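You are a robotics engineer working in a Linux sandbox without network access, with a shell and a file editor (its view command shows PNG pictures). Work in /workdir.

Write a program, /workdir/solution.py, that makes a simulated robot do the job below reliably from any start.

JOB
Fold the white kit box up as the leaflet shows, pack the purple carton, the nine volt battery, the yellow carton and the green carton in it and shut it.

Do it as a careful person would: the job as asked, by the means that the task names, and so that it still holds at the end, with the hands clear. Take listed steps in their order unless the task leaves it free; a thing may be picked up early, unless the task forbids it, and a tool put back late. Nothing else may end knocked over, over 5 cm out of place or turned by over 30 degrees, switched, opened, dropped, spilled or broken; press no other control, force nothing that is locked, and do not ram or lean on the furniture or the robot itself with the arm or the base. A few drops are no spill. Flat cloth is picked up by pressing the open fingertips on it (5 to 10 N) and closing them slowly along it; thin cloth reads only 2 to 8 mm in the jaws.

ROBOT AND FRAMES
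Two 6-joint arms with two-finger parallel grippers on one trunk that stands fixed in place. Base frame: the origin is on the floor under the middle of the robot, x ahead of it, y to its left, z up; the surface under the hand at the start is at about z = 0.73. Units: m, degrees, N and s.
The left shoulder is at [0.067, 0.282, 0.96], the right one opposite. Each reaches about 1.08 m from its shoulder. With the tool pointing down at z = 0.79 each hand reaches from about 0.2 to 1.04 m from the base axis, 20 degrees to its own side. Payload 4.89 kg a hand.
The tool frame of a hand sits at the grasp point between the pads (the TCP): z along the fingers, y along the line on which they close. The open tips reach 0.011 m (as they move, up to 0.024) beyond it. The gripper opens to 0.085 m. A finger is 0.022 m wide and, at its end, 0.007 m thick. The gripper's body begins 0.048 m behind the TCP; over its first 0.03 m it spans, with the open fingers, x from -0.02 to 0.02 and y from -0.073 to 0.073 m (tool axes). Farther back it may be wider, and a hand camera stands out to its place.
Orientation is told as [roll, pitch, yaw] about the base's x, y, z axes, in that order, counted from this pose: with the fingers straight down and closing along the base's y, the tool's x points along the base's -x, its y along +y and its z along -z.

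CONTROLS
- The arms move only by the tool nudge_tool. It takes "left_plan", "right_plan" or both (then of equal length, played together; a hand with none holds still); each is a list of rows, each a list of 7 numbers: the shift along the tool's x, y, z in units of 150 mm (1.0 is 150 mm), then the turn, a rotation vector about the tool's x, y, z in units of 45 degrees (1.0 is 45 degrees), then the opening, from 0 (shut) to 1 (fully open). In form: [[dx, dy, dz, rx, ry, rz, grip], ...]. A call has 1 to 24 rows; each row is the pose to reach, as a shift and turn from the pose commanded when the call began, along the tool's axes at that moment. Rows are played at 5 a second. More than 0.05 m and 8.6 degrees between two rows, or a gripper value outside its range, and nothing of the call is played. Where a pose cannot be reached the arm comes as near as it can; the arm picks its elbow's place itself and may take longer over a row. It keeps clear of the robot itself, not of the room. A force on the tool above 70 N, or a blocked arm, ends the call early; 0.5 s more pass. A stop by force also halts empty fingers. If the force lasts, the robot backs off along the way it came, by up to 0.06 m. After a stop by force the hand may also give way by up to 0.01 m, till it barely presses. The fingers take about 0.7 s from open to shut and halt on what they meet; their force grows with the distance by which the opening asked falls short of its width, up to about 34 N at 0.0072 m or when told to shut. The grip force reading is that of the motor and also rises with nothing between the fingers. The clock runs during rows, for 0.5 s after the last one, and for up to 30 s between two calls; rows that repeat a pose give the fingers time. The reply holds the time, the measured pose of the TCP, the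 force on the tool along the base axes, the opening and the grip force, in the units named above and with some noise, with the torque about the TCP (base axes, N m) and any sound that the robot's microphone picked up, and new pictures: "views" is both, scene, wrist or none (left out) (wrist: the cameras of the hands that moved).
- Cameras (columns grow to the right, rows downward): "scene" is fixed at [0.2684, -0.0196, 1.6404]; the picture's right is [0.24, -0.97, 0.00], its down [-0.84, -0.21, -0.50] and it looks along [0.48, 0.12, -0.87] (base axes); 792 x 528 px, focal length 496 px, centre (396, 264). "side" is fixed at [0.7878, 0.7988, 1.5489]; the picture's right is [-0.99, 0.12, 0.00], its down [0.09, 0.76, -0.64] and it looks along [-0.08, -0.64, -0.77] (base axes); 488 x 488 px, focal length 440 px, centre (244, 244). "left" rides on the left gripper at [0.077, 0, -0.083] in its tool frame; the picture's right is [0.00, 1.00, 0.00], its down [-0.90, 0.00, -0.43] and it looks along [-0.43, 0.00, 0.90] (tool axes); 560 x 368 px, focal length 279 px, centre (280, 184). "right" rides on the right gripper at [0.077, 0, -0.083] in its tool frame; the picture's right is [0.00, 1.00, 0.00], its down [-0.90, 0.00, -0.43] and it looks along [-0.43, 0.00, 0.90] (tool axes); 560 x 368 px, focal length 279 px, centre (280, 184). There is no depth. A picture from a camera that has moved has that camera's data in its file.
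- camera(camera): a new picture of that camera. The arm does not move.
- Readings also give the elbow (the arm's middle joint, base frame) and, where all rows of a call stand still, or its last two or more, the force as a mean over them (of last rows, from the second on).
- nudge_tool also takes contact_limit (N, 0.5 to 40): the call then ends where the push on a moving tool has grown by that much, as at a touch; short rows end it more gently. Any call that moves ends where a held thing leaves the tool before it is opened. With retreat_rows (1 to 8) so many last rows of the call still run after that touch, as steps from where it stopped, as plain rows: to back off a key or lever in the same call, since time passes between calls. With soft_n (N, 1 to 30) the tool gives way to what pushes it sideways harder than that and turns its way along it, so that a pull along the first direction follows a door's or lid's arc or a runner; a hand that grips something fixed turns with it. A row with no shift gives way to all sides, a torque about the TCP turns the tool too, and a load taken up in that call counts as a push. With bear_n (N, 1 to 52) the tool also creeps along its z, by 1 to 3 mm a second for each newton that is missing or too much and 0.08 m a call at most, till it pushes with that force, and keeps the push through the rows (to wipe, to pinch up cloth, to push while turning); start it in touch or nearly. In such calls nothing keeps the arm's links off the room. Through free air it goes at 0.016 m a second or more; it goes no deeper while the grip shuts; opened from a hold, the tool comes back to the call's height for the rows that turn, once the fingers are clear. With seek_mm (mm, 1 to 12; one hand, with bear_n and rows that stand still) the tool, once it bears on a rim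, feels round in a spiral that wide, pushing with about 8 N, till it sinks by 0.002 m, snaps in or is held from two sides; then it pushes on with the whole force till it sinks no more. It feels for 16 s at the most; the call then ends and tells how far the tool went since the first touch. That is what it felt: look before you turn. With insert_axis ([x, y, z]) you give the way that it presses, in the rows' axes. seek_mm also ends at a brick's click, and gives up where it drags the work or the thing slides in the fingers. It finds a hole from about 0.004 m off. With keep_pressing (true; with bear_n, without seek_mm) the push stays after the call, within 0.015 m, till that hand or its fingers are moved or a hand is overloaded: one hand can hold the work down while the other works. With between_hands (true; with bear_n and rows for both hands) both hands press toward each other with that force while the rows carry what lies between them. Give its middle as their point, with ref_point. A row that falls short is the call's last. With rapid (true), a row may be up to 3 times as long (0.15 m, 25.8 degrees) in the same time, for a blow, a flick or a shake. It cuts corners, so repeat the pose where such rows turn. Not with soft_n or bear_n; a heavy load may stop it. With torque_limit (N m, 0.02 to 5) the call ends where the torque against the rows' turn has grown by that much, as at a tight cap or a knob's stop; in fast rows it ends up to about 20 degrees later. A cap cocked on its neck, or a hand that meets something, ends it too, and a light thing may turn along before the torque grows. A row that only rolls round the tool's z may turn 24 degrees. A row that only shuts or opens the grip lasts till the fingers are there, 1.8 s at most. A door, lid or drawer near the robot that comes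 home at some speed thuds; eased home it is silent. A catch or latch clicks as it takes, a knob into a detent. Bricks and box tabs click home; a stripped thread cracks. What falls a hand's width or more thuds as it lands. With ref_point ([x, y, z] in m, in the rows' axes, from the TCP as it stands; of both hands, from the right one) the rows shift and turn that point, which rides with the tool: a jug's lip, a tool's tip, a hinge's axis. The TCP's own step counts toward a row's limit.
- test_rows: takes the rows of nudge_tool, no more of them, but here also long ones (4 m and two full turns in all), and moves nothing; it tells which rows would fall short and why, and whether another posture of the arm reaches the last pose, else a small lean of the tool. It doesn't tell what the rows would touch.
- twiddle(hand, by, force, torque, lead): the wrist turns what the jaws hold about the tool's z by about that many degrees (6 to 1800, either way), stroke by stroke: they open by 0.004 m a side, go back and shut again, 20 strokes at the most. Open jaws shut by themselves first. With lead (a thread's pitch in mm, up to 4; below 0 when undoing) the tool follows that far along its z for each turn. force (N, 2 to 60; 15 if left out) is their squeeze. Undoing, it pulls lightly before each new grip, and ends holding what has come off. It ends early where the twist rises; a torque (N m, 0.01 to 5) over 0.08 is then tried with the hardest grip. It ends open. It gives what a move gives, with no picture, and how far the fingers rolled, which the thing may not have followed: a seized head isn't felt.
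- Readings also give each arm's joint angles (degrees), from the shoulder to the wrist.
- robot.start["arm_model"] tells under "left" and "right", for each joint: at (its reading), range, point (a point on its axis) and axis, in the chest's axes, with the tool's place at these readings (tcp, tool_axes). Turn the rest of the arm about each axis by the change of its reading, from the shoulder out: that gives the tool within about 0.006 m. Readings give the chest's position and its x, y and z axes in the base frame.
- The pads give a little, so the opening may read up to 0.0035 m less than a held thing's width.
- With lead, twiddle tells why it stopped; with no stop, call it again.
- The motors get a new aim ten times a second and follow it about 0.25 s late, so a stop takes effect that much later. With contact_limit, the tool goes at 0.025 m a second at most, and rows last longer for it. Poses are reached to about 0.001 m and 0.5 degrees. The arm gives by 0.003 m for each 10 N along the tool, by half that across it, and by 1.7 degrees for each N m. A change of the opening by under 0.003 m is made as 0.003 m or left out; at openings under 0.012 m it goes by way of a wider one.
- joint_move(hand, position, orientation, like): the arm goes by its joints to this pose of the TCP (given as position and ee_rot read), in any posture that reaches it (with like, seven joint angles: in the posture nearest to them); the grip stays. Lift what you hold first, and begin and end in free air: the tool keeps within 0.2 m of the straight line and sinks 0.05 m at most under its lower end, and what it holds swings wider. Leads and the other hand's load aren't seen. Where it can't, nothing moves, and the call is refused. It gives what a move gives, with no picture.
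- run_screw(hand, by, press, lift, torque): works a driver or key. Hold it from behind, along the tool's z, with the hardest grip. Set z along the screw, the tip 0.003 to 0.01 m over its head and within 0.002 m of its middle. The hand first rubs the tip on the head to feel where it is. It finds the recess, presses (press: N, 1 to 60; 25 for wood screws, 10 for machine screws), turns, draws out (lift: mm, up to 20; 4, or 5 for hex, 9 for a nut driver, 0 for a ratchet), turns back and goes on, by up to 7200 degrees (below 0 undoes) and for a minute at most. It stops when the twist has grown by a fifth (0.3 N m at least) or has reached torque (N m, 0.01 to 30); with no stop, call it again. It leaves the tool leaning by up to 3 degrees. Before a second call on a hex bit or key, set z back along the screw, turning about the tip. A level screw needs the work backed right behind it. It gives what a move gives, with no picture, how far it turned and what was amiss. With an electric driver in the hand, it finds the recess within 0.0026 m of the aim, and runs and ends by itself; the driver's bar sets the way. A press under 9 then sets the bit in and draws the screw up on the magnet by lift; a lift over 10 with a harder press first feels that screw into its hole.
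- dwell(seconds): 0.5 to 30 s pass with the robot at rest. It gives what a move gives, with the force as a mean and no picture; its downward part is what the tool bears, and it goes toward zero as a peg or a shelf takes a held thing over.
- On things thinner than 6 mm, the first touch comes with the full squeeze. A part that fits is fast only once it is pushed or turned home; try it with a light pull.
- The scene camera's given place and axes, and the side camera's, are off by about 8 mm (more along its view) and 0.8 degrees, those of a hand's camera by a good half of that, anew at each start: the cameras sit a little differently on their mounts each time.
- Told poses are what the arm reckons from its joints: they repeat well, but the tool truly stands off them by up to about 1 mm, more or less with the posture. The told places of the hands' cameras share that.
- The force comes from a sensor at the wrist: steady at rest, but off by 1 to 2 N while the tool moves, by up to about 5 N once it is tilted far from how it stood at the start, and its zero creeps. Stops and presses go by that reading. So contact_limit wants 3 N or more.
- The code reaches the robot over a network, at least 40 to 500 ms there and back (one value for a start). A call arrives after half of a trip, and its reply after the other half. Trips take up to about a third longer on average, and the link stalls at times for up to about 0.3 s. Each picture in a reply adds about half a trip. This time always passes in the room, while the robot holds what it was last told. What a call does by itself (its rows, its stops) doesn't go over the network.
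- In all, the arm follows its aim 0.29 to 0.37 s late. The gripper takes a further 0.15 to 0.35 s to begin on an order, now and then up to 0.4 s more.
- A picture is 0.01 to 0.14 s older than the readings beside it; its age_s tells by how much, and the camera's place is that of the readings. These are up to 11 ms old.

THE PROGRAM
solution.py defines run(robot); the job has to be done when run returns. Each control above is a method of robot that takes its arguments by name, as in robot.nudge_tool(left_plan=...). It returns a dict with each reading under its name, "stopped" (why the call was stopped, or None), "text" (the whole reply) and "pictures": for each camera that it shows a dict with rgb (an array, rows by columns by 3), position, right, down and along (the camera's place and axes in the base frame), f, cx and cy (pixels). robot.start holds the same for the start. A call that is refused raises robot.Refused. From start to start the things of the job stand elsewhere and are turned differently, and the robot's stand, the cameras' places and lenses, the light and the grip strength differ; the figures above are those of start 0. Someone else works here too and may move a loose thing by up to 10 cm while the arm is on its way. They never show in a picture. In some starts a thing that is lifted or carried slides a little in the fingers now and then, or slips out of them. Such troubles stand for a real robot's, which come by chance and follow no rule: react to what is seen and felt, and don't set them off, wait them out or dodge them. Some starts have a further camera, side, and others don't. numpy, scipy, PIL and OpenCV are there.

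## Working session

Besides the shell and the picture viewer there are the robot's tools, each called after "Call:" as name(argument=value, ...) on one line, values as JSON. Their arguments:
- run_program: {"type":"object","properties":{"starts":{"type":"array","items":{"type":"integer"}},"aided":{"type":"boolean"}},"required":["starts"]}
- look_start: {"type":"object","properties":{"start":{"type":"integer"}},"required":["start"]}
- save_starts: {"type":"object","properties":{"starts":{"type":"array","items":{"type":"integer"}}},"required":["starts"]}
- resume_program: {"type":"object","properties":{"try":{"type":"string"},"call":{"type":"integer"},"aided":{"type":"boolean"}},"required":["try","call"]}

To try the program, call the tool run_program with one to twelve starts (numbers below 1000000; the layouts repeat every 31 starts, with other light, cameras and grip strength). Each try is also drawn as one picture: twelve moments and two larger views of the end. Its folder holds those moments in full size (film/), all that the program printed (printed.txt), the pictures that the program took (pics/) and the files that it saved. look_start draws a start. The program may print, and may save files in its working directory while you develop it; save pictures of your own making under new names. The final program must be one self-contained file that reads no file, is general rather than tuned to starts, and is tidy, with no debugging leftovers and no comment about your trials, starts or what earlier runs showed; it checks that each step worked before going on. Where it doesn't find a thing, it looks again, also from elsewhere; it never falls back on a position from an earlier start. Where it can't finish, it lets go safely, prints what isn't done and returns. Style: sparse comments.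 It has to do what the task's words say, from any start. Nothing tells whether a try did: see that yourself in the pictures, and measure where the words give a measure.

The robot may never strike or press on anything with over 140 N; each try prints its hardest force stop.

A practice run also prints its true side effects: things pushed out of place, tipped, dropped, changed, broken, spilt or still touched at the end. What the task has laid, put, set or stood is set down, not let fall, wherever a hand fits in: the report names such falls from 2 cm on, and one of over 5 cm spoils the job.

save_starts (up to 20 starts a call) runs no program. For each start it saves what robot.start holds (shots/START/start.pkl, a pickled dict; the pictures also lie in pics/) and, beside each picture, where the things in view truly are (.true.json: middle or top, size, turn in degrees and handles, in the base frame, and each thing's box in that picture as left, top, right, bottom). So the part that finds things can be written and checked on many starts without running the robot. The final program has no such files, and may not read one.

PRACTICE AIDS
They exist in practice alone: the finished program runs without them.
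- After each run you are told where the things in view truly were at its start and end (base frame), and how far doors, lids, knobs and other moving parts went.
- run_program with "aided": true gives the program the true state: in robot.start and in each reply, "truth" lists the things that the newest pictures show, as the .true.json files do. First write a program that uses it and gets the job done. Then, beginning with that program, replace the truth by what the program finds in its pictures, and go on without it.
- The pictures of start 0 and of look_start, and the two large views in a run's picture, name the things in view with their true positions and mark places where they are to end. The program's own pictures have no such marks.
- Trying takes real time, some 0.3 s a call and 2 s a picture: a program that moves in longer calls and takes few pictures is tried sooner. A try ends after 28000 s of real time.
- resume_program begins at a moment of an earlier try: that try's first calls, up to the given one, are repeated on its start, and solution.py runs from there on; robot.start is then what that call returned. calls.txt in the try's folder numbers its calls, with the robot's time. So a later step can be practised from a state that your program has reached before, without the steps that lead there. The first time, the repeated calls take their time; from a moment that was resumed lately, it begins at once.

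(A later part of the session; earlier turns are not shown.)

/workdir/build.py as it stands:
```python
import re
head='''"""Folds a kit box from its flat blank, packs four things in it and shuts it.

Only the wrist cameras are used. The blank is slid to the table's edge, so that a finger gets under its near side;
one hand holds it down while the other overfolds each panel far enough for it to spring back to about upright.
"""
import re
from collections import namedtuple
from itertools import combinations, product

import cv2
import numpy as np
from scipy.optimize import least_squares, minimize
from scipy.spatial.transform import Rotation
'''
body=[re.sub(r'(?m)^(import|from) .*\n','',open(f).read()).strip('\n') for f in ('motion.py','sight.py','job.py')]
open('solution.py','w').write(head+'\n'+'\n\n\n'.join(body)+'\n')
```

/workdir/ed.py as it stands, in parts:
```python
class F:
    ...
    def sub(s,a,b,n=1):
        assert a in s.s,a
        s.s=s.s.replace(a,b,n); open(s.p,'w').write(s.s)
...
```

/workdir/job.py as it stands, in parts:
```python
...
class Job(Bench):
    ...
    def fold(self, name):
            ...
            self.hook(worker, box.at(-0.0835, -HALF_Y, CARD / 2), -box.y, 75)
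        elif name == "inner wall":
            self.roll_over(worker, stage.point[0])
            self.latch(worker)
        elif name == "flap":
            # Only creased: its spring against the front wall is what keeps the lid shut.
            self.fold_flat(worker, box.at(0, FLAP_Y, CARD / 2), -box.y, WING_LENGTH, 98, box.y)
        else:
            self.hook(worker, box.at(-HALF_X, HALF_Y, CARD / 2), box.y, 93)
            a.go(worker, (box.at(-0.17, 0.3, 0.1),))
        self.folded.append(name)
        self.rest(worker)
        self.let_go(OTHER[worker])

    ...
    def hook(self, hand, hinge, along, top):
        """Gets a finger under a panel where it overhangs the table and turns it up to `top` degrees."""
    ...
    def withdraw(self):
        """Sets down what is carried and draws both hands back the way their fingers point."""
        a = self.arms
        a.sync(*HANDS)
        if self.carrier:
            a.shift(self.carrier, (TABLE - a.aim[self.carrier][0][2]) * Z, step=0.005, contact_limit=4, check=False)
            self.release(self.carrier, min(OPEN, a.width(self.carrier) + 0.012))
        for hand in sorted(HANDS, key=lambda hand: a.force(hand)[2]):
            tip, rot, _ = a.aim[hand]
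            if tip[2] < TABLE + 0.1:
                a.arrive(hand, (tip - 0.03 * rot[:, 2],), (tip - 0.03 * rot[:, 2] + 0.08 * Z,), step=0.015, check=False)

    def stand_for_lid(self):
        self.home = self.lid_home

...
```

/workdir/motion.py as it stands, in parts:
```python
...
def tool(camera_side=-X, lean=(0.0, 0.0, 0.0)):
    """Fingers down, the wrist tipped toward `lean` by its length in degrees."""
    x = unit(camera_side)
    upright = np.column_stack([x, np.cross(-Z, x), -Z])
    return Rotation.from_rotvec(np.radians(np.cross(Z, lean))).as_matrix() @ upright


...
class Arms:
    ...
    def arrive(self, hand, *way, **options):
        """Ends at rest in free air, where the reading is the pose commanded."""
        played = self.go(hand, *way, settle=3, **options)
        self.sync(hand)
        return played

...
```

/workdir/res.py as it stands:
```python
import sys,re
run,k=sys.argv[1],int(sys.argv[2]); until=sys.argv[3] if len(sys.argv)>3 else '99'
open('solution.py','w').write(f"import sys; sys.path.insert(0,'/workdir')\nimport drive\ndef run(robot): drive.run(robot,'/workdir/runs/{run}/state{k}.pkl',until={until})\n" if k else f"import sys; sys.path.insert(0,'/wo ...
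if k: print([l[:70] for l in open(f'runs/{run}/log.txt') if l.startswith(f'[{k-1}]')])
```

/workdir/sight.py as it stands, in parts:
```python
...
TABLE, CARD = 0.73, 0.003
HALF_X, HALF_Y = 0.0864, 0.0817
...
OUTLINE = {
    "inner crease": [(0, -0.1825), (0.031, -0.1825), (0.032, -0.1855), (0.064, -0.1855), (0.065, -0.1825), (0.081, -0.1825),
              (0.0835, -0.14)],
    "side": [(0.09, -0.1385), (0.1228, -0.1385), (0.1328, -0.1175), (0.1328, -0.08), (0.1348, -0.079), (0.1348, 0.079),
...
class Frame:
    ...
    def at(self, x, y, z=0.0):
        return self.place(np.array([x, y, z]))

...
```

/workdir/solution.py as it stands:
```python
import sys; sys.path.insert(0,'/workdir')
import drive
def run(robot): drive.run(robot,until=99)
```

```bash
cd /workdir && cat ed.py && python - <<'E'
from ed import F
f=F('job.py')
f.sub("""            self.hook(worker, box.at(-HALF_X, HALF_Y, CARD / 2), box.y, 93)
            a.go(worker, (box.at(-0.17, 0.3, 0.1),))
""","""            self.hook(worker, box.at(-HALF_X, HALF_Y, CARD / 2), box.y, 93)
            a.go(worker, (box.at(-0.17, 0.3, 0.1), box.tool(lean=(-20, 0))))
""")
f.sub("""(tip - 0.03 * rot[:, 2] + 0.08 * Z,), step=0.015, check=False)
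""","""(tip - 0.03 * rot[:, 2] + 0.08 * Z,), step=0.015, check=False)
            if rot[0, 2] > 0.5:  # With its wrist toward the trunk, the arm has no room to rise.
                a.arrive(hand, (None, tool(rot[:, 0] * [1, 1, 0])), check=False)
""")
E
grep -n "trunk" job.py; python res.py 059_start456 13
```

```text
class F:
    def __init__(s,p): s.p=p; s.s=open(p).read()
    def sub(s,a,b,n=1):
        assert a in s.s,a
        s.s=s.s.replace(a,b,n); open(s.p,'w').write(s.s)
    def cut(s,a,b,new):
        i=s.s.index(a); k=s.s.index(b,i); s.s=s.s[:i]+new+s.s[k:]; open(s.p,'w').write(s.s)
797:            if rot[0, 2] > 0.5:  # With its wrist toward the trunk, the arm has no room to rise.
['[12] fold the flap ok call 301 t744 F36 flap=50\n']
```

Call:
resume_program(try="059_start456", call=301, aided=true)

```text
start 456: the program ran to its end; ended at 1143 s after 178 calls; force stops 0; side effects: none; picture: runs/060_start456/film.png
truly, at the start (base frame, m): white kit box middle [0.812, 0.038, 0.731], turned 26.0 degrees; purple carton middle [0.668, 0.443, 0.738], turned 59.0 degrees; white kit box inside top [0.811, 0.039, 0.733], turned 26.0 degrees; nine volt battery middle [0.885, 0.419, 0.739], turned 13.0 degrees; yellow carton middle [0.639, -0.1, 0.74], turned -72.0 degrees; green carton middle [0.728, -0.234, 0.739], turned -25.0 degrees; white kit box lid flap middle [0.678, 0.308, 0.731], turned to 0.0 degrees (shut 90.0, open 0.0); white kit box left lid wing middle [0.629, 0.18, 0.731], turned to 0.0 degrees (shut 90.0, open 0.0); white kit box lid middle [0.72, 0.222, 0.731], turned to 0.0 degrees (shut 90.0, open 0.0); white kit box left side middle [0.713, -0.012, 0.731], turned to 0.0 degrees (shut 90.0, open 0.0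); white kit box left front ear middle [0.761, -0.108, 0.731], turned to -0.0 degrees (shut 90.0, open 0.0); white kit box right lid wing middle [0.809, 0.27, 0.731], turned to 0.0 degrees (shut 90.0, open 0.0); white kit box left back ear middle [0.666, 0.083, 0.731], turned to 0.0 degrees (shut 90.0, open 0.0); white kit box back wall middle [0.765, 0.132, 0.731], turned to -0.0 degrees (shut 90.0, open 0.0)
truly, at the end (base frame, m): white kit box middle [0.68, 0.005, 0.731], turned 0.0 degrees; purple carton middle [0.643, 0.031, 0.741], turned 0.0 degrees; white kit box inside top [0.68, 0.007, 0.733], turned 0.0 degrees; nine volt battery middle [0.643, -0.029, 0.742], turned 0.0 degrees; yellow carton middle [0.717, -0.025, 0.743], turned 180.0 degrees; green carton middle [0.715, 0.033, 0.742], turned 0.0 degrees; white kit box wall top middle [0.68, -0.073, 0.779], turned to 93.0 degrees (shut 90.0, open 0.0); white kit box left front ear middle [0.623, -0.073, 0.756], turned to 89.6 degrees (shut 90.0, open 0.0); white kit box front wall middle [0.68, -0.077, 0.756], turned to 89.4 degrees (shut 90.0, open 0.0); white kit box inner wall middle [0.68, -0.069, 0.756], turned to 86.1 degrees (shut 90.0, open 0.0); white kit box lid flap middle [0.68, -0.065, 0.753], turned to 85.4 degrees (shut 90.0, open 0.0); white kit box right front ear middle [0.737, -0.073, 0.756], turned to 89.6 degrees (shut 90.0, open 0.0); white kit box left side middle [0.593, 0.005, 0.756], turned to 89.8 degrees (shut 90.0, open 0.0); white kit box lid middle [0.68, 0.012, 0.776], turned to 94.4 degrees (shut 90.0, open 0.0); white kit box left lid wing middle [0.6, 0.009, 0.758], turned to 95.3 degrees (shut 90.0, open 0.0); white kit box right lid wing middle [0.759, 0.01, 0.758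], turned to 99.1 degrees (shut 90.0, open 0.0)
truly, parts that move: white kit box lid flap turns from 90 (shut) to 0 (open) degrees: 0 at the start, 0 to 105.3 on the way, 85.4 at the end; white kit box left lid wing turns from 90 (shut) to 0 (open) degrees: 0 at the start, 0 to 160.2 on the way, 95.3 at the end; white kit box lid turns from 90 (shut) to 0 (open) degrees: 0 at the start, -0.5 to 94.4 on the way, 94.4 at the end; white kit box left side turns from 90 (shut) to 0 (open) degrees: 0 at the start, 0 to 158.4 on the way, 89.8 at the end; white kit box left front ear turns from 90 (shut) to 0 (open) degrees: -0 at the start, -70.8 to 152.8 on the way, 89.6 at the end; white kit box right lid wing turns from 90 (shut) to 0 (open) degrees: 0 at the start, 0 to 166.6 on the way, 99.1 at the end; white kit box left back ear turns from 90 (shut) to 0 (open) degrees: 0 at the start, -70.8 to 163.8 on the way, 94.3 at the end; white kit box back wall turns from 90 (shut) to 0 (open) degrees: -0 at the start, -1.7 to 91.3 on the way, 88.1 at the end
ended at step 20 True
```

```bash
cd /workdir && python build.py && python -c "
import ast,collections
t=ast.parse(open('solution.py').read())
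names=[]
for n in t.body:
    if isinstance(n,(ast.FunctionDef,ast.ClassDef)): names.append(n.name)
    elif isinstance(n,ast.Assign):
        for x in ast.walk(n.targets[0]):
            if isinstance(x,ast.Name): names.append(x.id)
print([k for k,c in collections.Counter(names).items() if c>1])
src=open('solution.py').read()
import re
allf=[n.name for n in ast.walk(t) if isinstance(n,ast.FunctionDef)]+names
print('unused',[k for k in set(allf) if len(re.findall(r'\b'+k+r'\b',src))<2])
print(max(map(len,src.split('\n'))))
"; python -m pyflakes solution.py 2>&1 | head; cp solution.py sol_v1.py
```

```text
[]
unused ['run', 'Y']
129
python3.13: No module named pyflakes
```

Call:
run_program(starts=[1014,1023])

```text
start 1014: the program ran to its end; ended at 1048 s after 452 calls; force stops 0; side effects: none; picture: runs/061_start1014/film.png
truly, at the start (base frame, m): white kit box middle [0.812, 0.038, 0.731], turned 26.0 degrees; purple carton middle [0.668, 0.443, 0.738], turned 59.0 degrees; white kit box inside top [0.811, 0.039, 0.733], turned 26.0 degrees; nine volt battery middle [0.885, 0.419, 0.739], turned 13.0 degrees; yellow carton middle [0.639, -0.1, 0.74], turned -72.0 degrees; green carton middle [0.728, -0.234, 0.739], turned -25.0 degrees; white kit box lid flap middle [0.678, 0.308, 0.731], turned to 0.0 degrees (shut 90.0, open 0.0); white kit box left lid wing middle [0.629, 0.18, 0.731], turned to 0.0 degrees (shut 90.0, open 0.0); white kit box lid middle [0.72, 0.222, 0.731], turned to 0.0 degrees (shut 90.0, open 0.0); white kit box right lid wing middle [0.809, 0.27, 0.731], turned to 0.0 degrees (shut 90.0, open 0.0); white kit box left back ear middle [0.666, 0.083, 0.731], turned to 0.0 degrees (shut 90.0, open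 0.0); white kit box left side middle [0.713, -0.012, 0.731], turned to 0.0 degrees (shut 90.0, open 0.0); white kit box back wall middle [0.765, 0.132, 0.731], turned to -0.0 degrees (shut 90.0, open 0.0); white kit box left front ear middle [0.761, -0.108, 0.731], turned to -0.0 degrees (shut 90.0, open 0.0); white kit box right back ear middle [0.864, 0.181, 0.731], turned to 0.0 degrees (shut 90.0, open 0.0)
truly, at the end (base frame, m): white kit box middle [0.68, 0.002, 0.731], turned 0.0 degrees; purple carton middle [0.643, 0.028, 0.741], turned 0.0 degrees; white kit box inside top [0.68, 0.004, 0.733], turned 0.0 degrees; nine volt battery middle [0.644, -0.032, 0.742], turned 0.0 degrees; yellow carton middle [0.716, -0.028, 0.743], turned -180.0 degrees; green carton middle [0.717, 0.03, 0.742], turned 0.0 degrees; white kit box wall top middle [0.68, -0.076, 0.779], turned to 92.4 degrees (shut 90.0, open 0.0); white kit box left front ear middle [0.623, -0.076, 0.756], turned to 89.6 degrees (shut 90.0, open 0.0); white kit box front wall middle [0.68, -0.08, 0.756], turned to 89.4 degrees (shut 90.0, open 0.0); white kit box inner wall middle [0.68, -0.072, 0.756], turned to 86.8 degrees (shut 90.0, open 0.0); white kit box lid flap middle [0.68, -0.068, 0.753], turned to 85.7 degrees (shut 90.0, open 0.0); white kit box right front ear middle [0.737, -0.076, 0.756], turned to 89.6 degrees (shut 90.0, open 0.0); white kit box left side middle [0.593, 0.002, 0.756], turned to 89.9 degrees (shut 90.0, open 0.0); white kit box lid middle [0.68, 0.009, 0.776], turned to 94.1 degrees (shut 90.0, open 0.0); white kit box left lid wing middle [0.599, 0.006, 0.758], turned to 95.5 degrees (shut 90.0, open 0.0); white kit box right lid wing middle [0.759, 0.007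, 0.758], turned to 98.8 degrees (shut 90.0, open 0.0)
truly, parts that move: white kit box lid flap turns from 90 (shut) to 0 (open) degrees: 0 at the start, 0 to 103.8 on the way, 85.7 at the end; white kit box left lid wing turns from 90 (shut) to 0 (open) degrees: 0 at the start, 0 to 160.5 on the way, 95.5 at the end; white kit box lid turns from 90 (shut) to 0 (open) degrees: 0 at the start, -0.4 to 94.1 on the way, 94.1 at the end; white kit box right lid wing turns from 90 (shut) to 0 (open) degrees: 0 at the start, 0 to 166.2 on the way, 98.8 at the end; white kit box left back ear turns from 90 (shut) to 0 (open) degrees: 0 at the start, -71.4 to 164.1 on the way, 96.2 at the end; white kit box left side turns from 90 (shut) to 0 (open) degrees: 0 at the start, 0 to 158.6 on the way, 89.9 at the end; white kit box back wall turns from 90 (shut) to 0 (open) degrees: -0 at the start, -1.7 to 91.2 on the way, 88.3 at the end; white kit box left front ear turns from 90 (shut) to 0 (open) degrees: -0 at the start, -71.4 to 151.2 on the way, 89.6 at the end
The box is folded, packed and shut.

start 1023: the program ran to its end; ended at 1130 s after 570 calls; force stops 0; side effects: none; picture: runs/061_start1023/film.png
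truly, at the start (base frame, m): white kit box middle [0.7, 0.089, 0.731], turned -20.0 degrees; purple carton middle [1.065, 0.3, 0.738], turned -26.0 degrees; white kit box inside top [0.7, 0.09, 0.733], turned -20.0 degrees; nine volt battery middle [0.978, 0.432, 0.739], turned 94.0 degrees; yellow carton middle [0.737, -0.233, 0.74], turned -55.0 degrees; green carton middle [0.497, -0.038, 0.739], turned 97.0 degrees; white kit box left lid wing middle [0.677, 0.32, 0.731], turned to 0.0 degrees (shut 90.0, open 0.0); white kit box lid flap middle [0.803, 0.373, 0.731], turned to 0.0 degrees (shut 90.0, open 0.0); white kit box inner wall middle [0.645, -0.062, 0.731], turned to -0.0 degrees (shut 90.0, open 0.0); white kit box lid middle [0.77, 0.283, 0.731], turned to -0.0 degrees (shut 90.0, open 0.0); white kit box wall top middle [0.654, -0.036, 0.731], turned to -0.0 degrees (shut 90.0, open 0.0); white kit box left back ear middle [0.632, 0.225, 0.731], turned to 0.0 degrees (shut 90.0, open 0.0); white kit box left front ear middle [0.559, 0.025, 0.731], turned to -0.0 degrees (shut 90.0, open 0.0); white kit box front wall middle [0.664, -0.011, 0.731], turned to -0.0 degrees (shut 90.0, open 0.0); white kit box back wall middle [0.736, 0.188, 0.731], turned to -0.0 degrees (shut 90.0, open 0.0); white kit box right front ear middle [0.767, -0.05, 0.731], turned to -0.0 degrees (shut 90.0, open 0.0)
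truly, at the end (base frame, m): white kit box middle [0.566, 0.027, 0.731], turned -45.0 degrees; purple carton middle [0.554, 0.074, 0.741], turned -44.0 degrees; white kit box inside top [0.568, 0.028, 0.733], turned -45.0 degrees; nine volt battery middle [0.514, 0.03, 0.742], turned 135.0 degrees; yellow carton middle [0.569, -0.02, 0.743], turned -45.0 degrees; green carton middle [0.61, 0.021, 0.742], turned 136.0 degrees; white kit box wall top middle [0.511, -0.029, 0.779], turned to 93.1 degrees (shut 90.0, open 0.0); white kit box left front ear middle [0.47, 0.011, 0.756], turned to 89.6 degrees (shut 90.0, open 0.0); white kit box front wall middle [0.509, -0.032, 0.756], turned to 89.4 degrees (shut 90.0, open 0.0); white kit box inner wall middle [0.514, -0.027, 0.755], turned to 86.2 degrees (shut 90.0, open 0.0); white kit box lid flap middle [0.517, -0.024, 0.753], turned to 85.2 degrees (shut 90.0, open 0.0); white kit box right front ear middle [0.552, -0.07, 0.756], turned to 89.6 degrees (shut 90.0, open 0.0); white kit box left side middle [0.505, 0.087, 0.756], turned to 89.7 degrees (shut 90.0, open 0.0); white kit box lid middle [0.571, 0.031, 0.776], turned to 94.5 degrees (shut 90.0, open 0.0); white kit box left lid wing middle [0.513, 0.086, 0.758], turned to 96.1 degrees (shut 90.0, open 0.0); white kit box right lid wing middle [0.626, -0.026, 0.758], turned to 99.0 degrees (shut 90.0, open 0.0)
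truly, parts that move: white kit box left lid wing turns from 90 (shut) to 0 (open) degrees: 0 at the start, -0.2 to 161.6 on the way, 96.1 at the end; white kit box lid flap turns from 90 (shut) to 0 (open) degrees: 0 at the start, 0 to 100.1 on the way, 85.2 at the end; white kit box inner wall turns from 90 (shut) to 0 (open) degrees: -0 at the start, -0 to 127.4 on the way, 86.2 at the end; white kit box lid turns from 90 (shut) to 0 (open) degrees: -0 at the start, -0.4 to 94.5 on the way, 94.5 at the end; white kit box wall top turns from 90 (shut) to 0 (open) degrees: -0 at the start, -0 to 95 on the way, 93.1 at the end; white kit box left back ear turns from 90 (shut) to 0 (open) degrees: 0 at the start, -72.5 to 162.7 on the way, 93 at the end; white kit box left front ear turns from 90 (shut) to 0 (open) degrees: -0 at the start, -72.5 to 151.8 on the way, 89.6 at the end; white kit box front wall turns from 90 (shut) to 0 (open) degrees: -0 at the start, -0.9 to 90.6 on the way, 89.4 at the end
The box is folded, packed and shut.
```

```bash
cd /workdir && cmp solution.py sol_v1.py && echo same; ls runs | tail -4
```

```text
same
059_start649
060_start456
061_start1014
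061_start1023
```

View /workdir/runs/061_start1014/film.png

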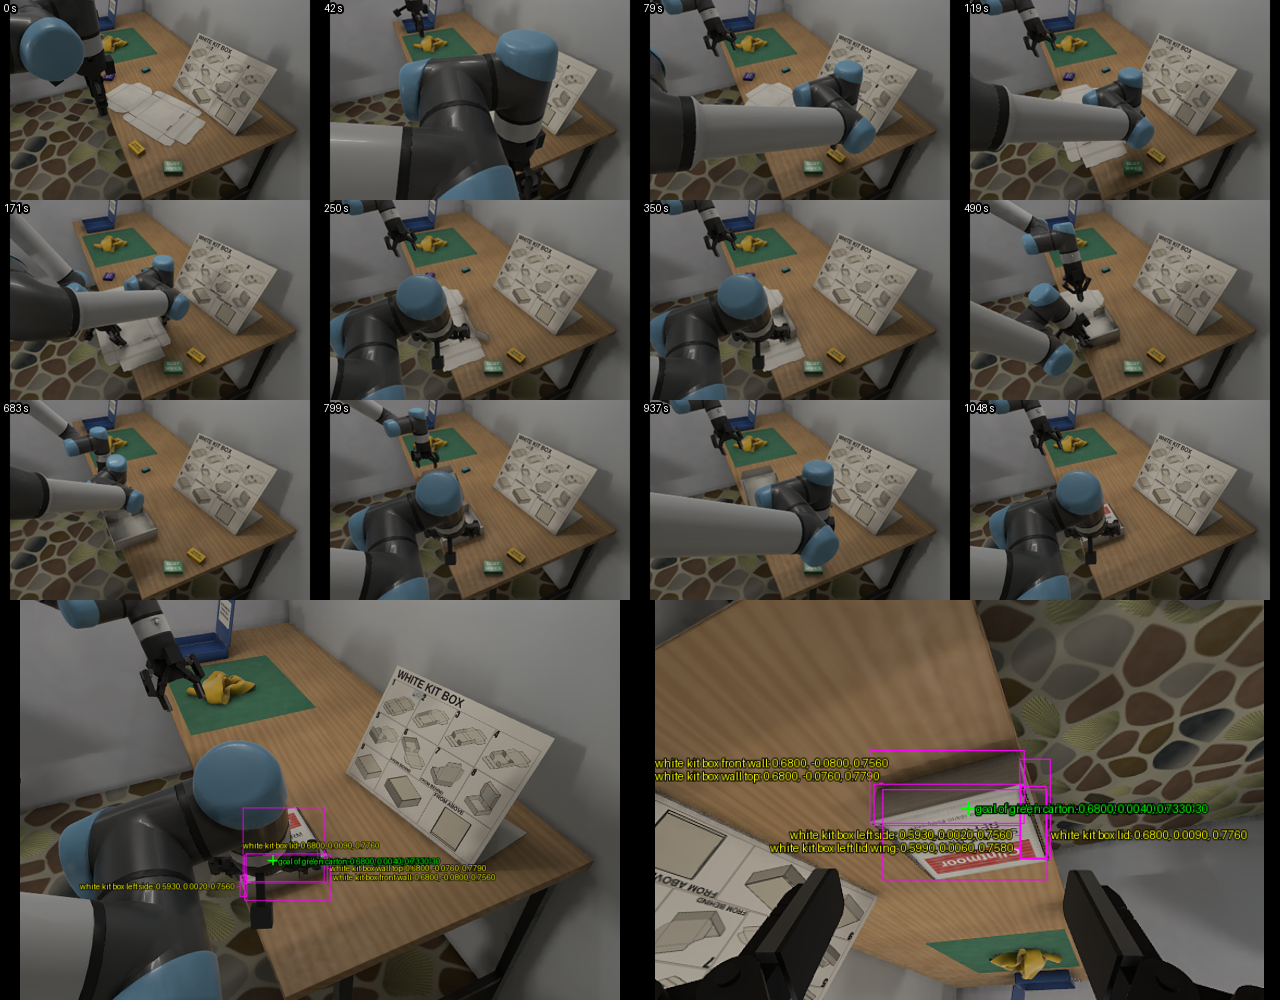

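```bash
cd /workdir && python - <<'E'
from ed import F
f=F('sight.py')
f.sub("""(0.065, -0.1825), (0.081, -0.1825),
              (0.0835, -0.14)],""","""(0.065, -0.1825),
                     (0.081, -0.1825), (0.0835, -0.14)],""")
E
python build.py && python -c "import solution" && cp solution.py sol_v2.py && grep -n "#" solution.py | cut -c1-170; for n in 1026 1043 1055 1087 1120 1152 1184 1216 1248 1280 1312 1344; do echo -n "$((n%31)) "; done
```

```text
21:PAD = 0.011  # half a finger's width
192:# One half of each panel's free outline, front to back, in the box's axes.
201:# The front and the sides of the latched tray, as seen from above.
365:    white = colour[..., 2] - 0.6 * colour[..., 0]  # about zero on wood, in light or shade
484:Pose = namedtuple("Pose", "centre axes")  # the axes are rows: along the length, the width and the thickness
596:OVERHANG = 0.061  # from the table's edge to the middle of the box while it is folded
603:# For each fold: which hand works, where and how it leans; then where the other holds, its camera side, lean and opening.
622:Hold = namedtuple("Hold", "hand width pose")  # the pose is in the tool's axes, from the fingertips
1061:        if goal is None:  # Leave it where the other hand can take it on.
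1097:        # The arm gives more along the tool than across it; pressing this way keeps the tips from wandering.
1120:            # Creased first, this fold leads the roll, so that the tabs pass over the floor.
1128:            # Only creased: its spring against the front wall is what keeps the lid shut.
1390:            if rot[0, 2] > 0.5:  # With its wrist toward the trunk, the arm has no room to rise.
3 20 1 2 4 5 6 7 8 9 10 11 
```

Call:
run_program(starts=[1026,1043,1055,1087,1120,1152,1184,1216,1248,1280,1312,1344])

```text
start 1026: the program ran to its end; ended at 1055 s after 434 calls; force stops 0; side effects: none; picture: runs/062_start1026/film.png
truly, at the start (base frame, m): white kit box middle [0.826, 0.022, 0.731], turned 141.0 degrees; purple carton middle [0.813, 0.401, 0.738], turned -69.0 degrees; white kit box inside top [0.825, 0.021, 0.733], turned 141.0 degrees; nine volt battery middle [0.74, 0.323, 0.739], turned 7.0 degrees; yellow carton middle [0.656, -0.321, 0.74], turned -145.0 degrees; green carton middle [0.833, -0.289, 0.739], turned -161.0 degrees; white kit box lid flap middle [0.635, -0.211, 0.731], turned to 0.0 degrees (shut 90.0, open 0.0); white kit box lid middle [0.696, -0.137, 0.731], turned to 0.0 degrees (shut 90.0, open 0.0); white kit box right lid wing middle [0.616, -0.076, 0.731], turned to 0.0 degrees (shut 90.0, open 0.0); white kit box left lid wing middle [0.772, -0.203, 0.731], turned to 0.0 degrees (shut 90.0, open 0.0); white kit box right front ear middle [0.809, 0.176, 0.731], turned to -0.0 degrees (shut 90.0, open 0.0); white kit box right side middle [0.741, 0.093, 0.731], turned to 0.0 degrees (shut 90.0, open 0.0); white kit box back wall middle [0.76, -0.059, 0.731], turned to -0.0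 degrees (shut 90.0, open 0.0); white kit box right back ear middle [0.674, 0.011, 0.731], turned to 0.0 degrees (shut 90.0, open 0.0); white kit box left back ear middle [0.845, -0.129, 0.731], turned to 0.0 degrees (shut 90.0, open 0.0); white kit box front wall middle [0.893, 0.104, 0.731], turned to -0.0 degrees (shut 90.0, open 0.0)
truly, at the end (base frame, m): white kit box middle [0.679, 0.092, 0.731], turned 180.0 degrees; purple carton middle [0.714, 0.066, 0.741], turned 0.0 degrees; white kit box inside top [0.679, 0.09, 0.733], turned 180.0 degrees; nine volt battery middle [0.715, 0.125, 0.742], turned 0.0 degrees; yellow carton middle [0.642, 0.123, 0.743], turned 180.0 degrees; green carton middle [0.642, 0.065, 0.742], turned -180.0 degrees; white kit box wall top middle [0.679, 0.17, 0.779], turned to 92.9 degrees (shut 90.0, open 0.0); white kit box right front ear middle [0.622, 0.17, 0.756], turned to 89.6 degrees (shut 90.0, open 0.0); white kit box front wall middle [0.679, 0.174, 0.756], turned to 89.4 degrees (shut 90.0, open 0.0); white kit box inner wall middle [0.679, 0.167, 0.756], turned to 86.3 degrees (shut 90.0, open 0.0); white kit box lid flap middle [0.679, 0.162, 0.753], turned to 85.3 degrees (shut 90.0, open 0.0); white kit box left front ear middle [0.736, 0.17, 0.756], turned to 89.6 degrees (shut 90.0, open 0.0); white kit box right side middle [0.592, 0.092, 0.756], turned to 89.8 degrees (shut 90.0, open 0.0); white kit box lid middle [0.679, 0.085, 0.776], turned to 94.4 degrees (shut 90.0, open 0.0); white kit box right lid wing middle [0.599, 0.088, 0.758], turned to 95.7 degrees (shut 90.0, open 0.0); white kit box left lid wing middle [0.758, 0.087, 0.758], turned to 98.9 degrees (shut 90.0, open 0.0)
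truly, parts that move: white kit box lid flap turns from 90 (shut) to 0 (open) degrees: 0 at the start, 0 to 103.8 on the way, 85.3 at the end; white kit box lid turns from 90 (shut) to 0 (open) degrees: 0 at the start, -0.4 to 94.4 on the way, 94.4 at the end; white kit box right lid wing turns from 90 (shut) to 0 (open) degrees: 0 at the start, 0 to 160.9 on the way, 95.7 at the end; white kit box left lid wing turns from 90 (shut) to 0 (open) degrees: 0 at the start, 0 to 166.3 on the way, 98.9 at the end; white kit box right front ear turns from 90 (shut) to 0 (open) degrees: -0 at the start, -72.4 to 149.9 on the way, 89.6 at the end; white kit box right side turns from 90 (shut) to 0 (open) degrees: 0 at the start, 0 to 158.9 on the way, 89.8 at the end; white kit box back wall turns from 90 (shut) to 0 (open) degrees: -0 at the start, -1.9 to 91.3 on the way, 88.1 at the end; white kit box right back ear turns from 90 (shut) to 0 (open) degrees: 0 at the start, -72.4 to 162.9 on the way, 94 at the end
The box is folded, packed and shut.

start 1043: the program ran to its end; ended at 1182 s after 499 calls; force stops 0; side effects: none; picture: runs/062_start1043/film.png
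truly, at the start (base frame, m): white kit box middle [0.858, 0.061, 0.731], turned 142.0 degrees; purple carton middle [0.775, 0.343, 0.738], turned -167.0 degrees; white kit box inside top [0.857, 0.06, 0.733], turned 142.0 degrees; nine volt battery middle [0.889, 0.403, 0.739], turned -66.0 degrees; yellow carton middle [0.794, -0.268, 0.74], turned 132.0 degrees; green carton middle [0.905, -0.279, 0.739], turned 68.0 degrees; white kit box lid flap middle [0.672, -0.177, 0.731], turned to 0.0 degrees (shut 90.0, open 0.0); white kit box right lid wing middle [0.65, -0.042, 0.731], turned to 0.0 degrees (shut 90.0, open 0.0); white kit box right back ear middle [0.706, 0.047, 0.731], turned to 0.0 degrees (shut 90.0, open 0.0); white kit box right side middle [0.771, 0.13, 0.731], turned to 0.0 degrees (shut 90.0, open 0.0); white kit box lid middle [0.731, -0.101, 0.731], turned to -0.0 degrees (shut 90.0, open 0.0); white kit box right front ear middle [0.837, 0.214, 0.731], turned to -0.0 degrees (shut 90.0, open 0.0); white kit box left lid wing middle [0.809, -0.165, 0.731], turned to 0.0 degrees (shut 90.0, open 0.0)
truly, at the end (base frame, m): white kit box middle [0.783, 0.144, 0.731], turned -180.0 degrees; purple carton middle [0.82, 0.12, 0.741], turned -179.0 degrees; white kit box inside top [0.783, 0.143, 0.733], turned -180.0 degrees; nine volt battery middle [0.819, 0.179, 0.742], turned 0.0 degrees; yellow carton middle [0.747, 0.175, 0.743], turned 180.0 degrees; green carton middle [0.748, 0.118, 0.742], turned 0.0 degrees; white kit box wall top middle [0.783, 0.223, 0.779], turned to 93.0 degrees (shut 90.0, open 0.0); white kit box right front ear middle [0.726, 0.223, 0.756], turned to 89.6 degrees (shut 90.0, open 0.0); white kit box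 front wall middle [0.783, 0.226, 0.756], turned to 89.4 degrees (shut 90.0, open 0.0); white kit box inner wall middle [0.783, 0.219, 0.756], turned to 86.1 degrees (shut 90.0, open 0.0); white kit box lid flap middle [0.783, 0.215, 0.753], turned to 85.2 degrees (shut 90.0, open 0.0); white kit box left front ear middle [0.84, 0.223, 0.756], turned to 89.6 degrees (shut 90.0, open 0.0); white kit box right side middle [0.697, 0.144, 0.756], turned to 89.9 degrees (shut 90.0, open 0.0); white kit box right lid wing middle [0.703, 0.14, 0.758], turned to 95.4 degrees (shut 90.0, open 0.0); white kit box lid middle [0.783, 0.138, 0.776], turned to 94.5 degrees (shut 90.0, open 0.0); white kit box left lid wing middle [0.862, 0.14, 0.758], turned to 98.9 degrees (shut 90.0, open 0.0)
truly, parts that move: white kit box lid flap turns from 90 (shut) to 0 (open) degrees: 0 at the start, 0 to 103.3 on the way, 85.2 at the end; white kit box right lid wing turns from 90 (shut) to 0 (open) degrees: 0 at the start, -0.2 to 160.4 on the way, 95.4 at the end; white kit box right back ear turns from 90 (shut) to 0 (open) degrees: 0 at the start, -69.2 to 165.5 on the way, 92.9 at the end; white kit box right side turns from 90 (shut) to 0 (open) degrees: 0 at the start, 0 to 157.9 on the way, 89.9 at the end; white kit box lid turns from 90 (shut) to 0 (open) degrees: -0 at the start, -0.4 to 94.5 on the way, 94.5 at the end; white kit box right front ear turns from 90 (shut) to 0 (open) degrees: -0 at the start, -69.3 to 150.1 on the way, 89.6 at the end; white kit box left lid wing turns from 90 (shut) to 0 (open) degrees: 0 at the start, 0 to 166.4 on the way, 98.9 at the end; white kit box back wall turns from 90 (shut) to 0 (open) degrees: -0 at the start, -2.1 to 91.3 on the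 way, 87.9 at the end
The box is folded, packed and shut.

start 1055: the program ran to its end; ended at 1066 s after 471 calls; force stops 0; side effects: none; picture: runs/062_start1055/film.png
truly, at the start (base frame, m): white kit box middle [0.807, -0.085, 0.731], turned -6.0 degrees; purple carton middle [0.703, 0.222, 0.738], turned -73.0 degrees; white kit box inside top [0.807, -0.083, 0.733], turned -6.0 degrees; nine volt battery middle [0.807, 0.389, 0.739], turned -176.0 degrees; yellow carton middle [0.809, -0.352, 0.74], turned 62.0 degrees; green carton middle [0.981, -0.355, 0.739], turned 15.0 degrees; white kit box left front ear middle [0.686, -0.18, 0.731], turned to -0.0 degrees (shut 90.0, open 0.0); white kit box inner wall middle [0.79, -0.244, 0.731], turned to 0.0 degrees (shut 90.0, open 0.0); white kit box wall top middle [0.793, -0.217, 0.731], turned to -0.0 degrees (shut 90.0, open 0.0); white kit box front wall middle [0.796, -0.19, 0.731], turned to -0.0 degrees (shut 90.0, open 0.0); white kit box left lid wing middle [0.729, 0.134, 0.731], turned to 0.0 degrees (shut 90.0, open 0.0); white kit box left side middle [0.697, -0.073, 0.731], turned to 0.0 degrees (shut 90.0, open 0.0); white kit box left back ear middle [0.708, 0.031, 0.731], turned to 0.0 degrees (shut 90.0, open 0.0); white kit box lid middle [0.829, 0.12, 0.731], turned to 0.0 degrees (shut 90.0, open 0.0); white kit box lid flap middle [0.839, 0.216, 0.731], turned to 0.0 degrees (shut 90.0, open 0.0); white kit box right front ear middle [0.906, -0.203, 0.731], turned to -0.0 degrees (shut 90.0, open 0.0)
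truly, at the end (base frame, m): white kit box middle [0.727, -0.067, 0.731], turned 0.0 degrees; purple carton middle [0.691, -0.042, 0.741], turned 0.0 degrees; white kit box inside top [0.727, -0.066, 0.733], turned 0.0 degrees; nine volt battery middle [0.685, -0.102, 0.742], turned -180.0 degrees; yellow carton middle [0.763, -0.098, 0.743], turned 0.0 degrees; green carton middle [0.763, -0.04, 0.742], turned 0.0 degrees; white kit box wall top middle [0.728, -0.146, 0.779], turned to 93.0 degrees (shut 90.0, open 0.0); white kit box left front ear middle [0.67, -0.146, 0.756], turned to 89.6 degrees (shut 90.0, open 0.0); white kit box front wall middle [0.728, -0.149, 0.756], turned to 89.4 degrees (shut 90.0, open 0.0); white kit box inner wall middle [0.728, -0.142, 0.756], turned to 86.2 degrees (shut 90.0, open 0.0); white kit box lid flap middle [0.728, -0.138, 0.753], turned to 85.3 degrees (shut 90.0, open 0.0); white kit box right front ear middle [0.785, -0.145, 0.756], turned to 89.6 degrees (shut 90.0, open 0.0); white kit box left side middle [0.641, -0.068, 0.756], turned to 89.8 degrees (shut 90.0, open 0.0); white kit box left lid wing middle [0.647, -0.063, 0.758], turned to 95.6 degrees (shut 90.0, open 0.0); white kit box lid middle [0.727, -0.061, 0.776], turned to 94.4 degrees (shut 90.0, open 0.0); white kit box right lid wing middle [0.807, -0.063, 0.758], turned to 98.6 degrees (shut 90.0, open 0.0)
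truly, parts that move: white kit box left front ear turns from 90 (shut) to 0 (open) degrees: -0 at the start, -72.7 to 152.6 on the way, 89.6 at the end; white kit box inner wall turns from 90 (shut) to 0 (open) degrees: 0 at the start, 0 to 124.6 on the way, 86.2 at the end; white kit box wall top turns from 90 (shut) to 0 (open) degrees: -0 at the start, -0 to 95.2 on the way, 93 at the end; white kit box front wall turns from 90 (shut) to 0 (open) degrees: -0 at the start, -1 to 90.6 on the way, 89.4 at the end; white kit box left lid wing turns from 90 (shut) to 0 (open) degrees: 0 at the start, 0 to 160.7 on the way, 95.6 at the end; white kit box left side turns from 90 (shut) to 0 (open) degrees: 0 at the start, 0 to 159 on the way, 89.8 at the end; white kit box left back ear turns from 90 (shut) to 0 (open) degrees: 0 at the start, -72.7 to 164 on the way, 93.8 at the end; white kit box lid turns from 90 (shut) to 0 (open) degrees: 0 at the start, -0.3 to 94.4 on the way, 94.4 at the end
The box is folded, packed and shut.

start 1087: the program ran to its end; ended at 1202 s after 523 calls; force stops 0; side effects: none; picture: runs/062_start1087/film.png
truly, at the start (base frame, m): white kit box middle [0.821, -0.085, 0.731], turned 33.0 degrees; purple carton middle [0.74, 0.268, 0.738], turned -138.0 degrees; white kit box inside top [0.82, -0.083, 0.733], turned 33.0 degrees; nine volt battery middle [0.871, 0.352, 0.739], turned -73.0 degrees; yellow carton middle [1.057, -0.31, 0.74], turned 31.0 degrees; green carton middle [0.715, -0.322, 0.739], turned 124.0 degrees; white kit box left front ear middle [0.787, -0.235, 0.731], turned to -0.0 degrees (shut 90.0, open 0.0); white kit box lid flap middle [0.655, 0.168, 0.731], turned to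 0.0 degrees (shut 90.0, open 0.0); white kit box left side middle [0.728, -0.145, 0.731], turned to 0.0 degrees (shut 90.0, open 0.0); white kit box left lid wing middle [0.622, 0.035, 0.731], turned to 0.0 degrees (shut 90.0, open 0.0); white kit box lid middle [0.708, 0.088, 0.731], turned to -0.0 degrees (shut 90.0, open 0.0); white kit box inner wall middle [0.909, -0.218, 0.731], turned to 0.0 degrees (shut 90.0, open 0.0); white kit box wall top middle [0.894, -0.196, 0.731], turned to -0.0 degrees (shut 90.0, open 0.0); white kit box front wall middle [0.879, -0.173, 0.731], turned to -0.0 degrees (shut 90.0, open 0.0); white kit box right lid wing middle [0.79, 0.146, 0.731], turned to 0.0 degrees (shut 90.0, open 0.0); white kit box back wall middle [0.763, 0.004, 0.731], turned to -0.0 degrees (shut 90.0, open 0.0)
truly, at the end (base frame, m): white kit box middle [0.728, -0.065, 0.731], turned 0.0 degrees; purple carton middle [0.692, -0.04, 0.741], turned -180.0 degrees; white kit box inside top [0.728, -0.063, 0.733], turned 0.0 degrees; nine volt battery middle [0.691, -0.1, 0.742], turned 0.0 degrees; yellow carton middle [0.764, -0.095, 0.743], turned -1.0 degrees; white kit box wall top middle [0.728, -0.143, 0.779], turned to 92.9 degrees (shut 90.0, open 0.0); white kit box left front ear middle [0.671, -0.143, 0.756], turned to 89.6 degrees (shut 90.0, open 0.0); white kit box front wall middle [0.728, -0.147, 0.756], turned to 89.4 degrees (shut 90.0, open 0.0); white kit box inner wall middle [0.728, -0.14, 0.756], turned to 86.2 degrees (shut 90.0, open 0.0); white kit box lid flap middle [0.728, -0.135, 0.753], turned to 85.6 degrees (shut 90.0, open 0.0); white kit box right front ear middle [0.786, -0.143, 0.756], turned to 89.6 degrees (shut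 90.0, open 0.0); white kit box left side middle [0.642, -0.065, 0.756], turned to 89.8 degrees (shut 90.0, open 0.0); white kit box lid middle [0.728, -0.058, 0.776], turned to 94.2 degrees (shut 90.0, open 0.0); white kit box left lid wing middle [0.648, -0.061, 0.758], turned to 95.5 degrees (shut 90.0, open 0.0); white kit box right lid wing middle [0.807, -0.061, 0.758], turned to 99.3 degrees (shut 90.0, open 0.0); white kit box right side middle [0.815, -0.065, 0.756], turned to 89.7 degrees (shut 90.0, open 0.0)
truly, parts that move: white kit box left front ear turns from 90 (shut) to 0 (open) degrees: -0 at the start, -69.1 to 153.7 on the way, 89.6 at the end; white kit box lid flap turns from 90 (shut) to 0 (open) degrees: 0 at the start, 0 to 102.3 on the way, 85.6 at the end; white kit box left side turns from 90 (shut) to 0 (open) degrees: 0 at the start, -0.1 to 157.8 on the way, 89.8 at the end; white kit box left lid wing turns from 90 (shut) to 0 (open) degrees: 0 at the start, -0.6 to 160.6 on the way, 95.5 at the end; white kit box lid turns from 90 (shut) to 0 (open) degrees: -0 at the start, -0.5 to 94.2 on the way, 94.2 at the end; white kit box inner wall turns from 90 (shut) to 0 (open) degrees: 0 at the start, 0 to 125.6 on the way, 86.2 at the end; white kit box wall top turns from 90 (shut) to 0 (open) degrees: -0 at the start, -0 to 95.2 on the way, 92.9 at the end; white kit box front wall turns from 90 (shut) to 0 (open) degrees: -0 at the start, -0.8 to 90.6 on the way, 89.4 at the end
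The box is folded, packed and shut.

start 1120: the program ran to its end; ended at 1072 s after 470 calls; force stops 0; side effects: none; picture: runs/062_start1120/film.png
truly, at the start (base frame, m): white kit box middle [0.8, -0.065, 0.731], turned -8.0 degrees; purple carton middle [1.051, 0.299, 0.738], turned -176.0 degrees; white kit box inside top [0.8, -0.064, 0.733], turned -8.0 degrees; nine volt battery middle [0.739, 0.451, 0.739], turned -1.0 degrees; yellow carton middle [0.859, -0.324, 0.74], turned 61.0 degrees; green carton middle [0.993, -0.3, 0.739], turned -169.0 degrees; white kit box lid flap middle [0.842, 0.234, 0.731], turned to 0.0 degrees (shut 90.0, open 0.0); white kit box left lid wing middle [0.73, 0.156, 0.731], turned to 0.0 degrees (shut 90.0, open 0.0); white kit box left front ear middle [0.676, -0.156, 0.731], turned to -0.0 degrees (shut 90.0, open 0.0); white kit box lid middle [0.829, 0.139, 0.731], turned to 0.0 degrees (shut 90.0, open 0.0); white kit box inner wall middle [0.778, -0.224, 0.731], turned to 0.0 degrees (shut 90.0, open 0.0); white kit box wall top middle [0.782, -0.197, 0.731], turned to -0.0 degrees (shut 90.0, open 0.0); white kit box front wall middle [0.786, -0.17, 0.731], turned to -0.0 degrees (shut 90.0, open 0.0); white kit box left side middle [0.691, -0.05, 0.731], turned to 0.0 degrees (shut 90.0, open 0.0); white kit box left back ear middle [0.705, 0.054, 0.731], turned to 0.0 degrees (shut 90.0, open 0.0); white kit box right lid wing middle [0.929, 0.128, 0.731], turned to 0.0 degrees (shut 90.0, open 0.0)
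truly, at the end (base frame, m): white kit box middle [0.728, -0.063, 0.731], turned 0.0 degrees; purple carton middle [0.691, -0.039, 0.741], turned 180.0 degrees; white kit box inside top [0.728, -0.061, 0.733], turned 0.0 degrees; nine volt battery middle [0.692, -0.099, 0.742], turned 0.0 degrees; yellow carton middle [0.764, -0.094, 0.743], turned 0.0 degrees; green carton middle [0.764, -0.037, 0.742], turned 179.0 degrees; white kit box wall top middle [0.728, -0.142, 0.779], turned to 93.0 degrees (shut 90.0, open 0.0); white kit box left front ear middle [0.67, -0.142, 0.756], turned to 89.6 degrees (shut 90.0, open 0.0); white kit box front wall middle [0.728, -0.145, 0.756], turned to 89.4 degrees (shut 90.0, open 0.0); white kit box inner wall middle [0.728, -0.138, 0.756], turned to 86.1 degrees (shut 90.0, open 0.0); white kit box lid flap middle [0.728, -0.134, 0.753], turned to 85.3 degrees (shut 90.0, open 0.0); white kit box right front ear middle [0.785, -0.141, 0.756], turned to 89.6 degrees (shut 90.0, open 0.0); white kit box left side middle [0.641, -0.063, 0.756], turned to 89.8 degrees (shut 90.0, open 0.0); white kit box left lid wing middle [0.647, -0.059, 0.758], turned to 95.6 degrees (shut 90.0, open 0.0); white kit box lid middle [0.728, -0.056, 0.776], turned to 94.5 degrees (shut 90.0, open 0.0); white kit box right lid wing middle [0.807, -0.059, 0.758], turned to 99.5 degrees (shut 90.0, open 0.0)
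truly, parts that move: white kit box lid flap turns from 90 (shut) to 0 (open) degrees: 0 at the start, 0 to 102.9 on the way, 85.3 at the end; white kit box left lid wing turns from 90 (shut) to 0 (open) degrees: 0 at the start, 0 to 160.7 on the way, 95.6 at the end; white kit box left front ear turns from 90 (shut) to 0 (open) degrees: -0 at the start, -71.1 to 151.5 on the way, 89.6 at the end; white kit box lid turns from 90 (shut) to 0 (open) degrees: 0 at the start, -0.5 to 94.5 on the way, 94.5 at the end; white kit box inner wall turns from 90 (shut) to 0 (open) degrees: 0 at the start, 0 to 124.9 on the way, 86.1 at the end; white kit box wall top turns from 90 (shut) to 0 (open) degrees: -0 at the start, -0 to 95.2 on the way, 93 at the end; white kit box front wall turns from 90 (shut) to 0 (open) degrees: -0 at the start, -0.9 to 90.6 on the way, 89.4 at the end; white kit box left side turns from 90 (shut) to 0 (open) degrees: 0 at the start, 0 to 158.5 on the way, 89.8 at the end
The box is folded, packed and shut.

start 1152: the program ran to its end; ended at 1133 s after 462 calls; force stops 0; side effects: none; picture: runs/062_start1152/film.png
truly, at the start (base frame, m): white kit box middle [0.77, -0.026, 0.731], turned 7.0 degrees; purple carton middle [0.708, 0.347, 0.738], turned 65.0 degrees; white kit box inside top [0.769, -0.025, 0.733], turned 7.0 degrees; nine volt battery middle [0.862, 0.291, 0.739], turned 1.0 degrees; yellow carton middle [0.689, -0.303, 0.74], turned 10.0 degrees; green carton middle [0.857, -0.271, 0.739], turned 46.0 degrees; white kit box left front ear middle [0.674, -0.147, 0.731], turned to -0.0 degrees (shut 90.0, open 0.0); white kit box left lid wing middle [0.643, 0.169, 0.731], turned to 0.0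 degrees (shut 90.0, open 0.0); white kit box left back ear middle [0.647, 0.064, 0.731], turned to 0.0 degrees (shut 90.0, open 0.0); white kit box left side middle [0.66, -0.04, 0.731], turned to 0.0 degrees (shut 90.0, open 0.0); white kit box lid middle [0.743, 0.178, 0.731], turned to 0.0 degrees (shut 90.0, open 0.0); white kit box wall top middle [0.786, -0.159, 0.731], turned to -0.0 degrees (shut 90.0, open 0.0); white kit box inner wall middle [0.79, -0.185, 0.731], turned to 0.0 degrees (shut 90.0, open 0.0); white kit box front wall middle [0.783, -0.131, 0.731], turned to -0.0 degrees (shut 90.0, open 0.0); white kit box lid flap middle [0.731, 0.273, 0.731], turned to 0.0 degrees (shut 90.0, open 0.0); white kit box back wall middle [0.756, 0.079, 0.731], turned to -0.0 degrees (shut 90.0, open 0.0)
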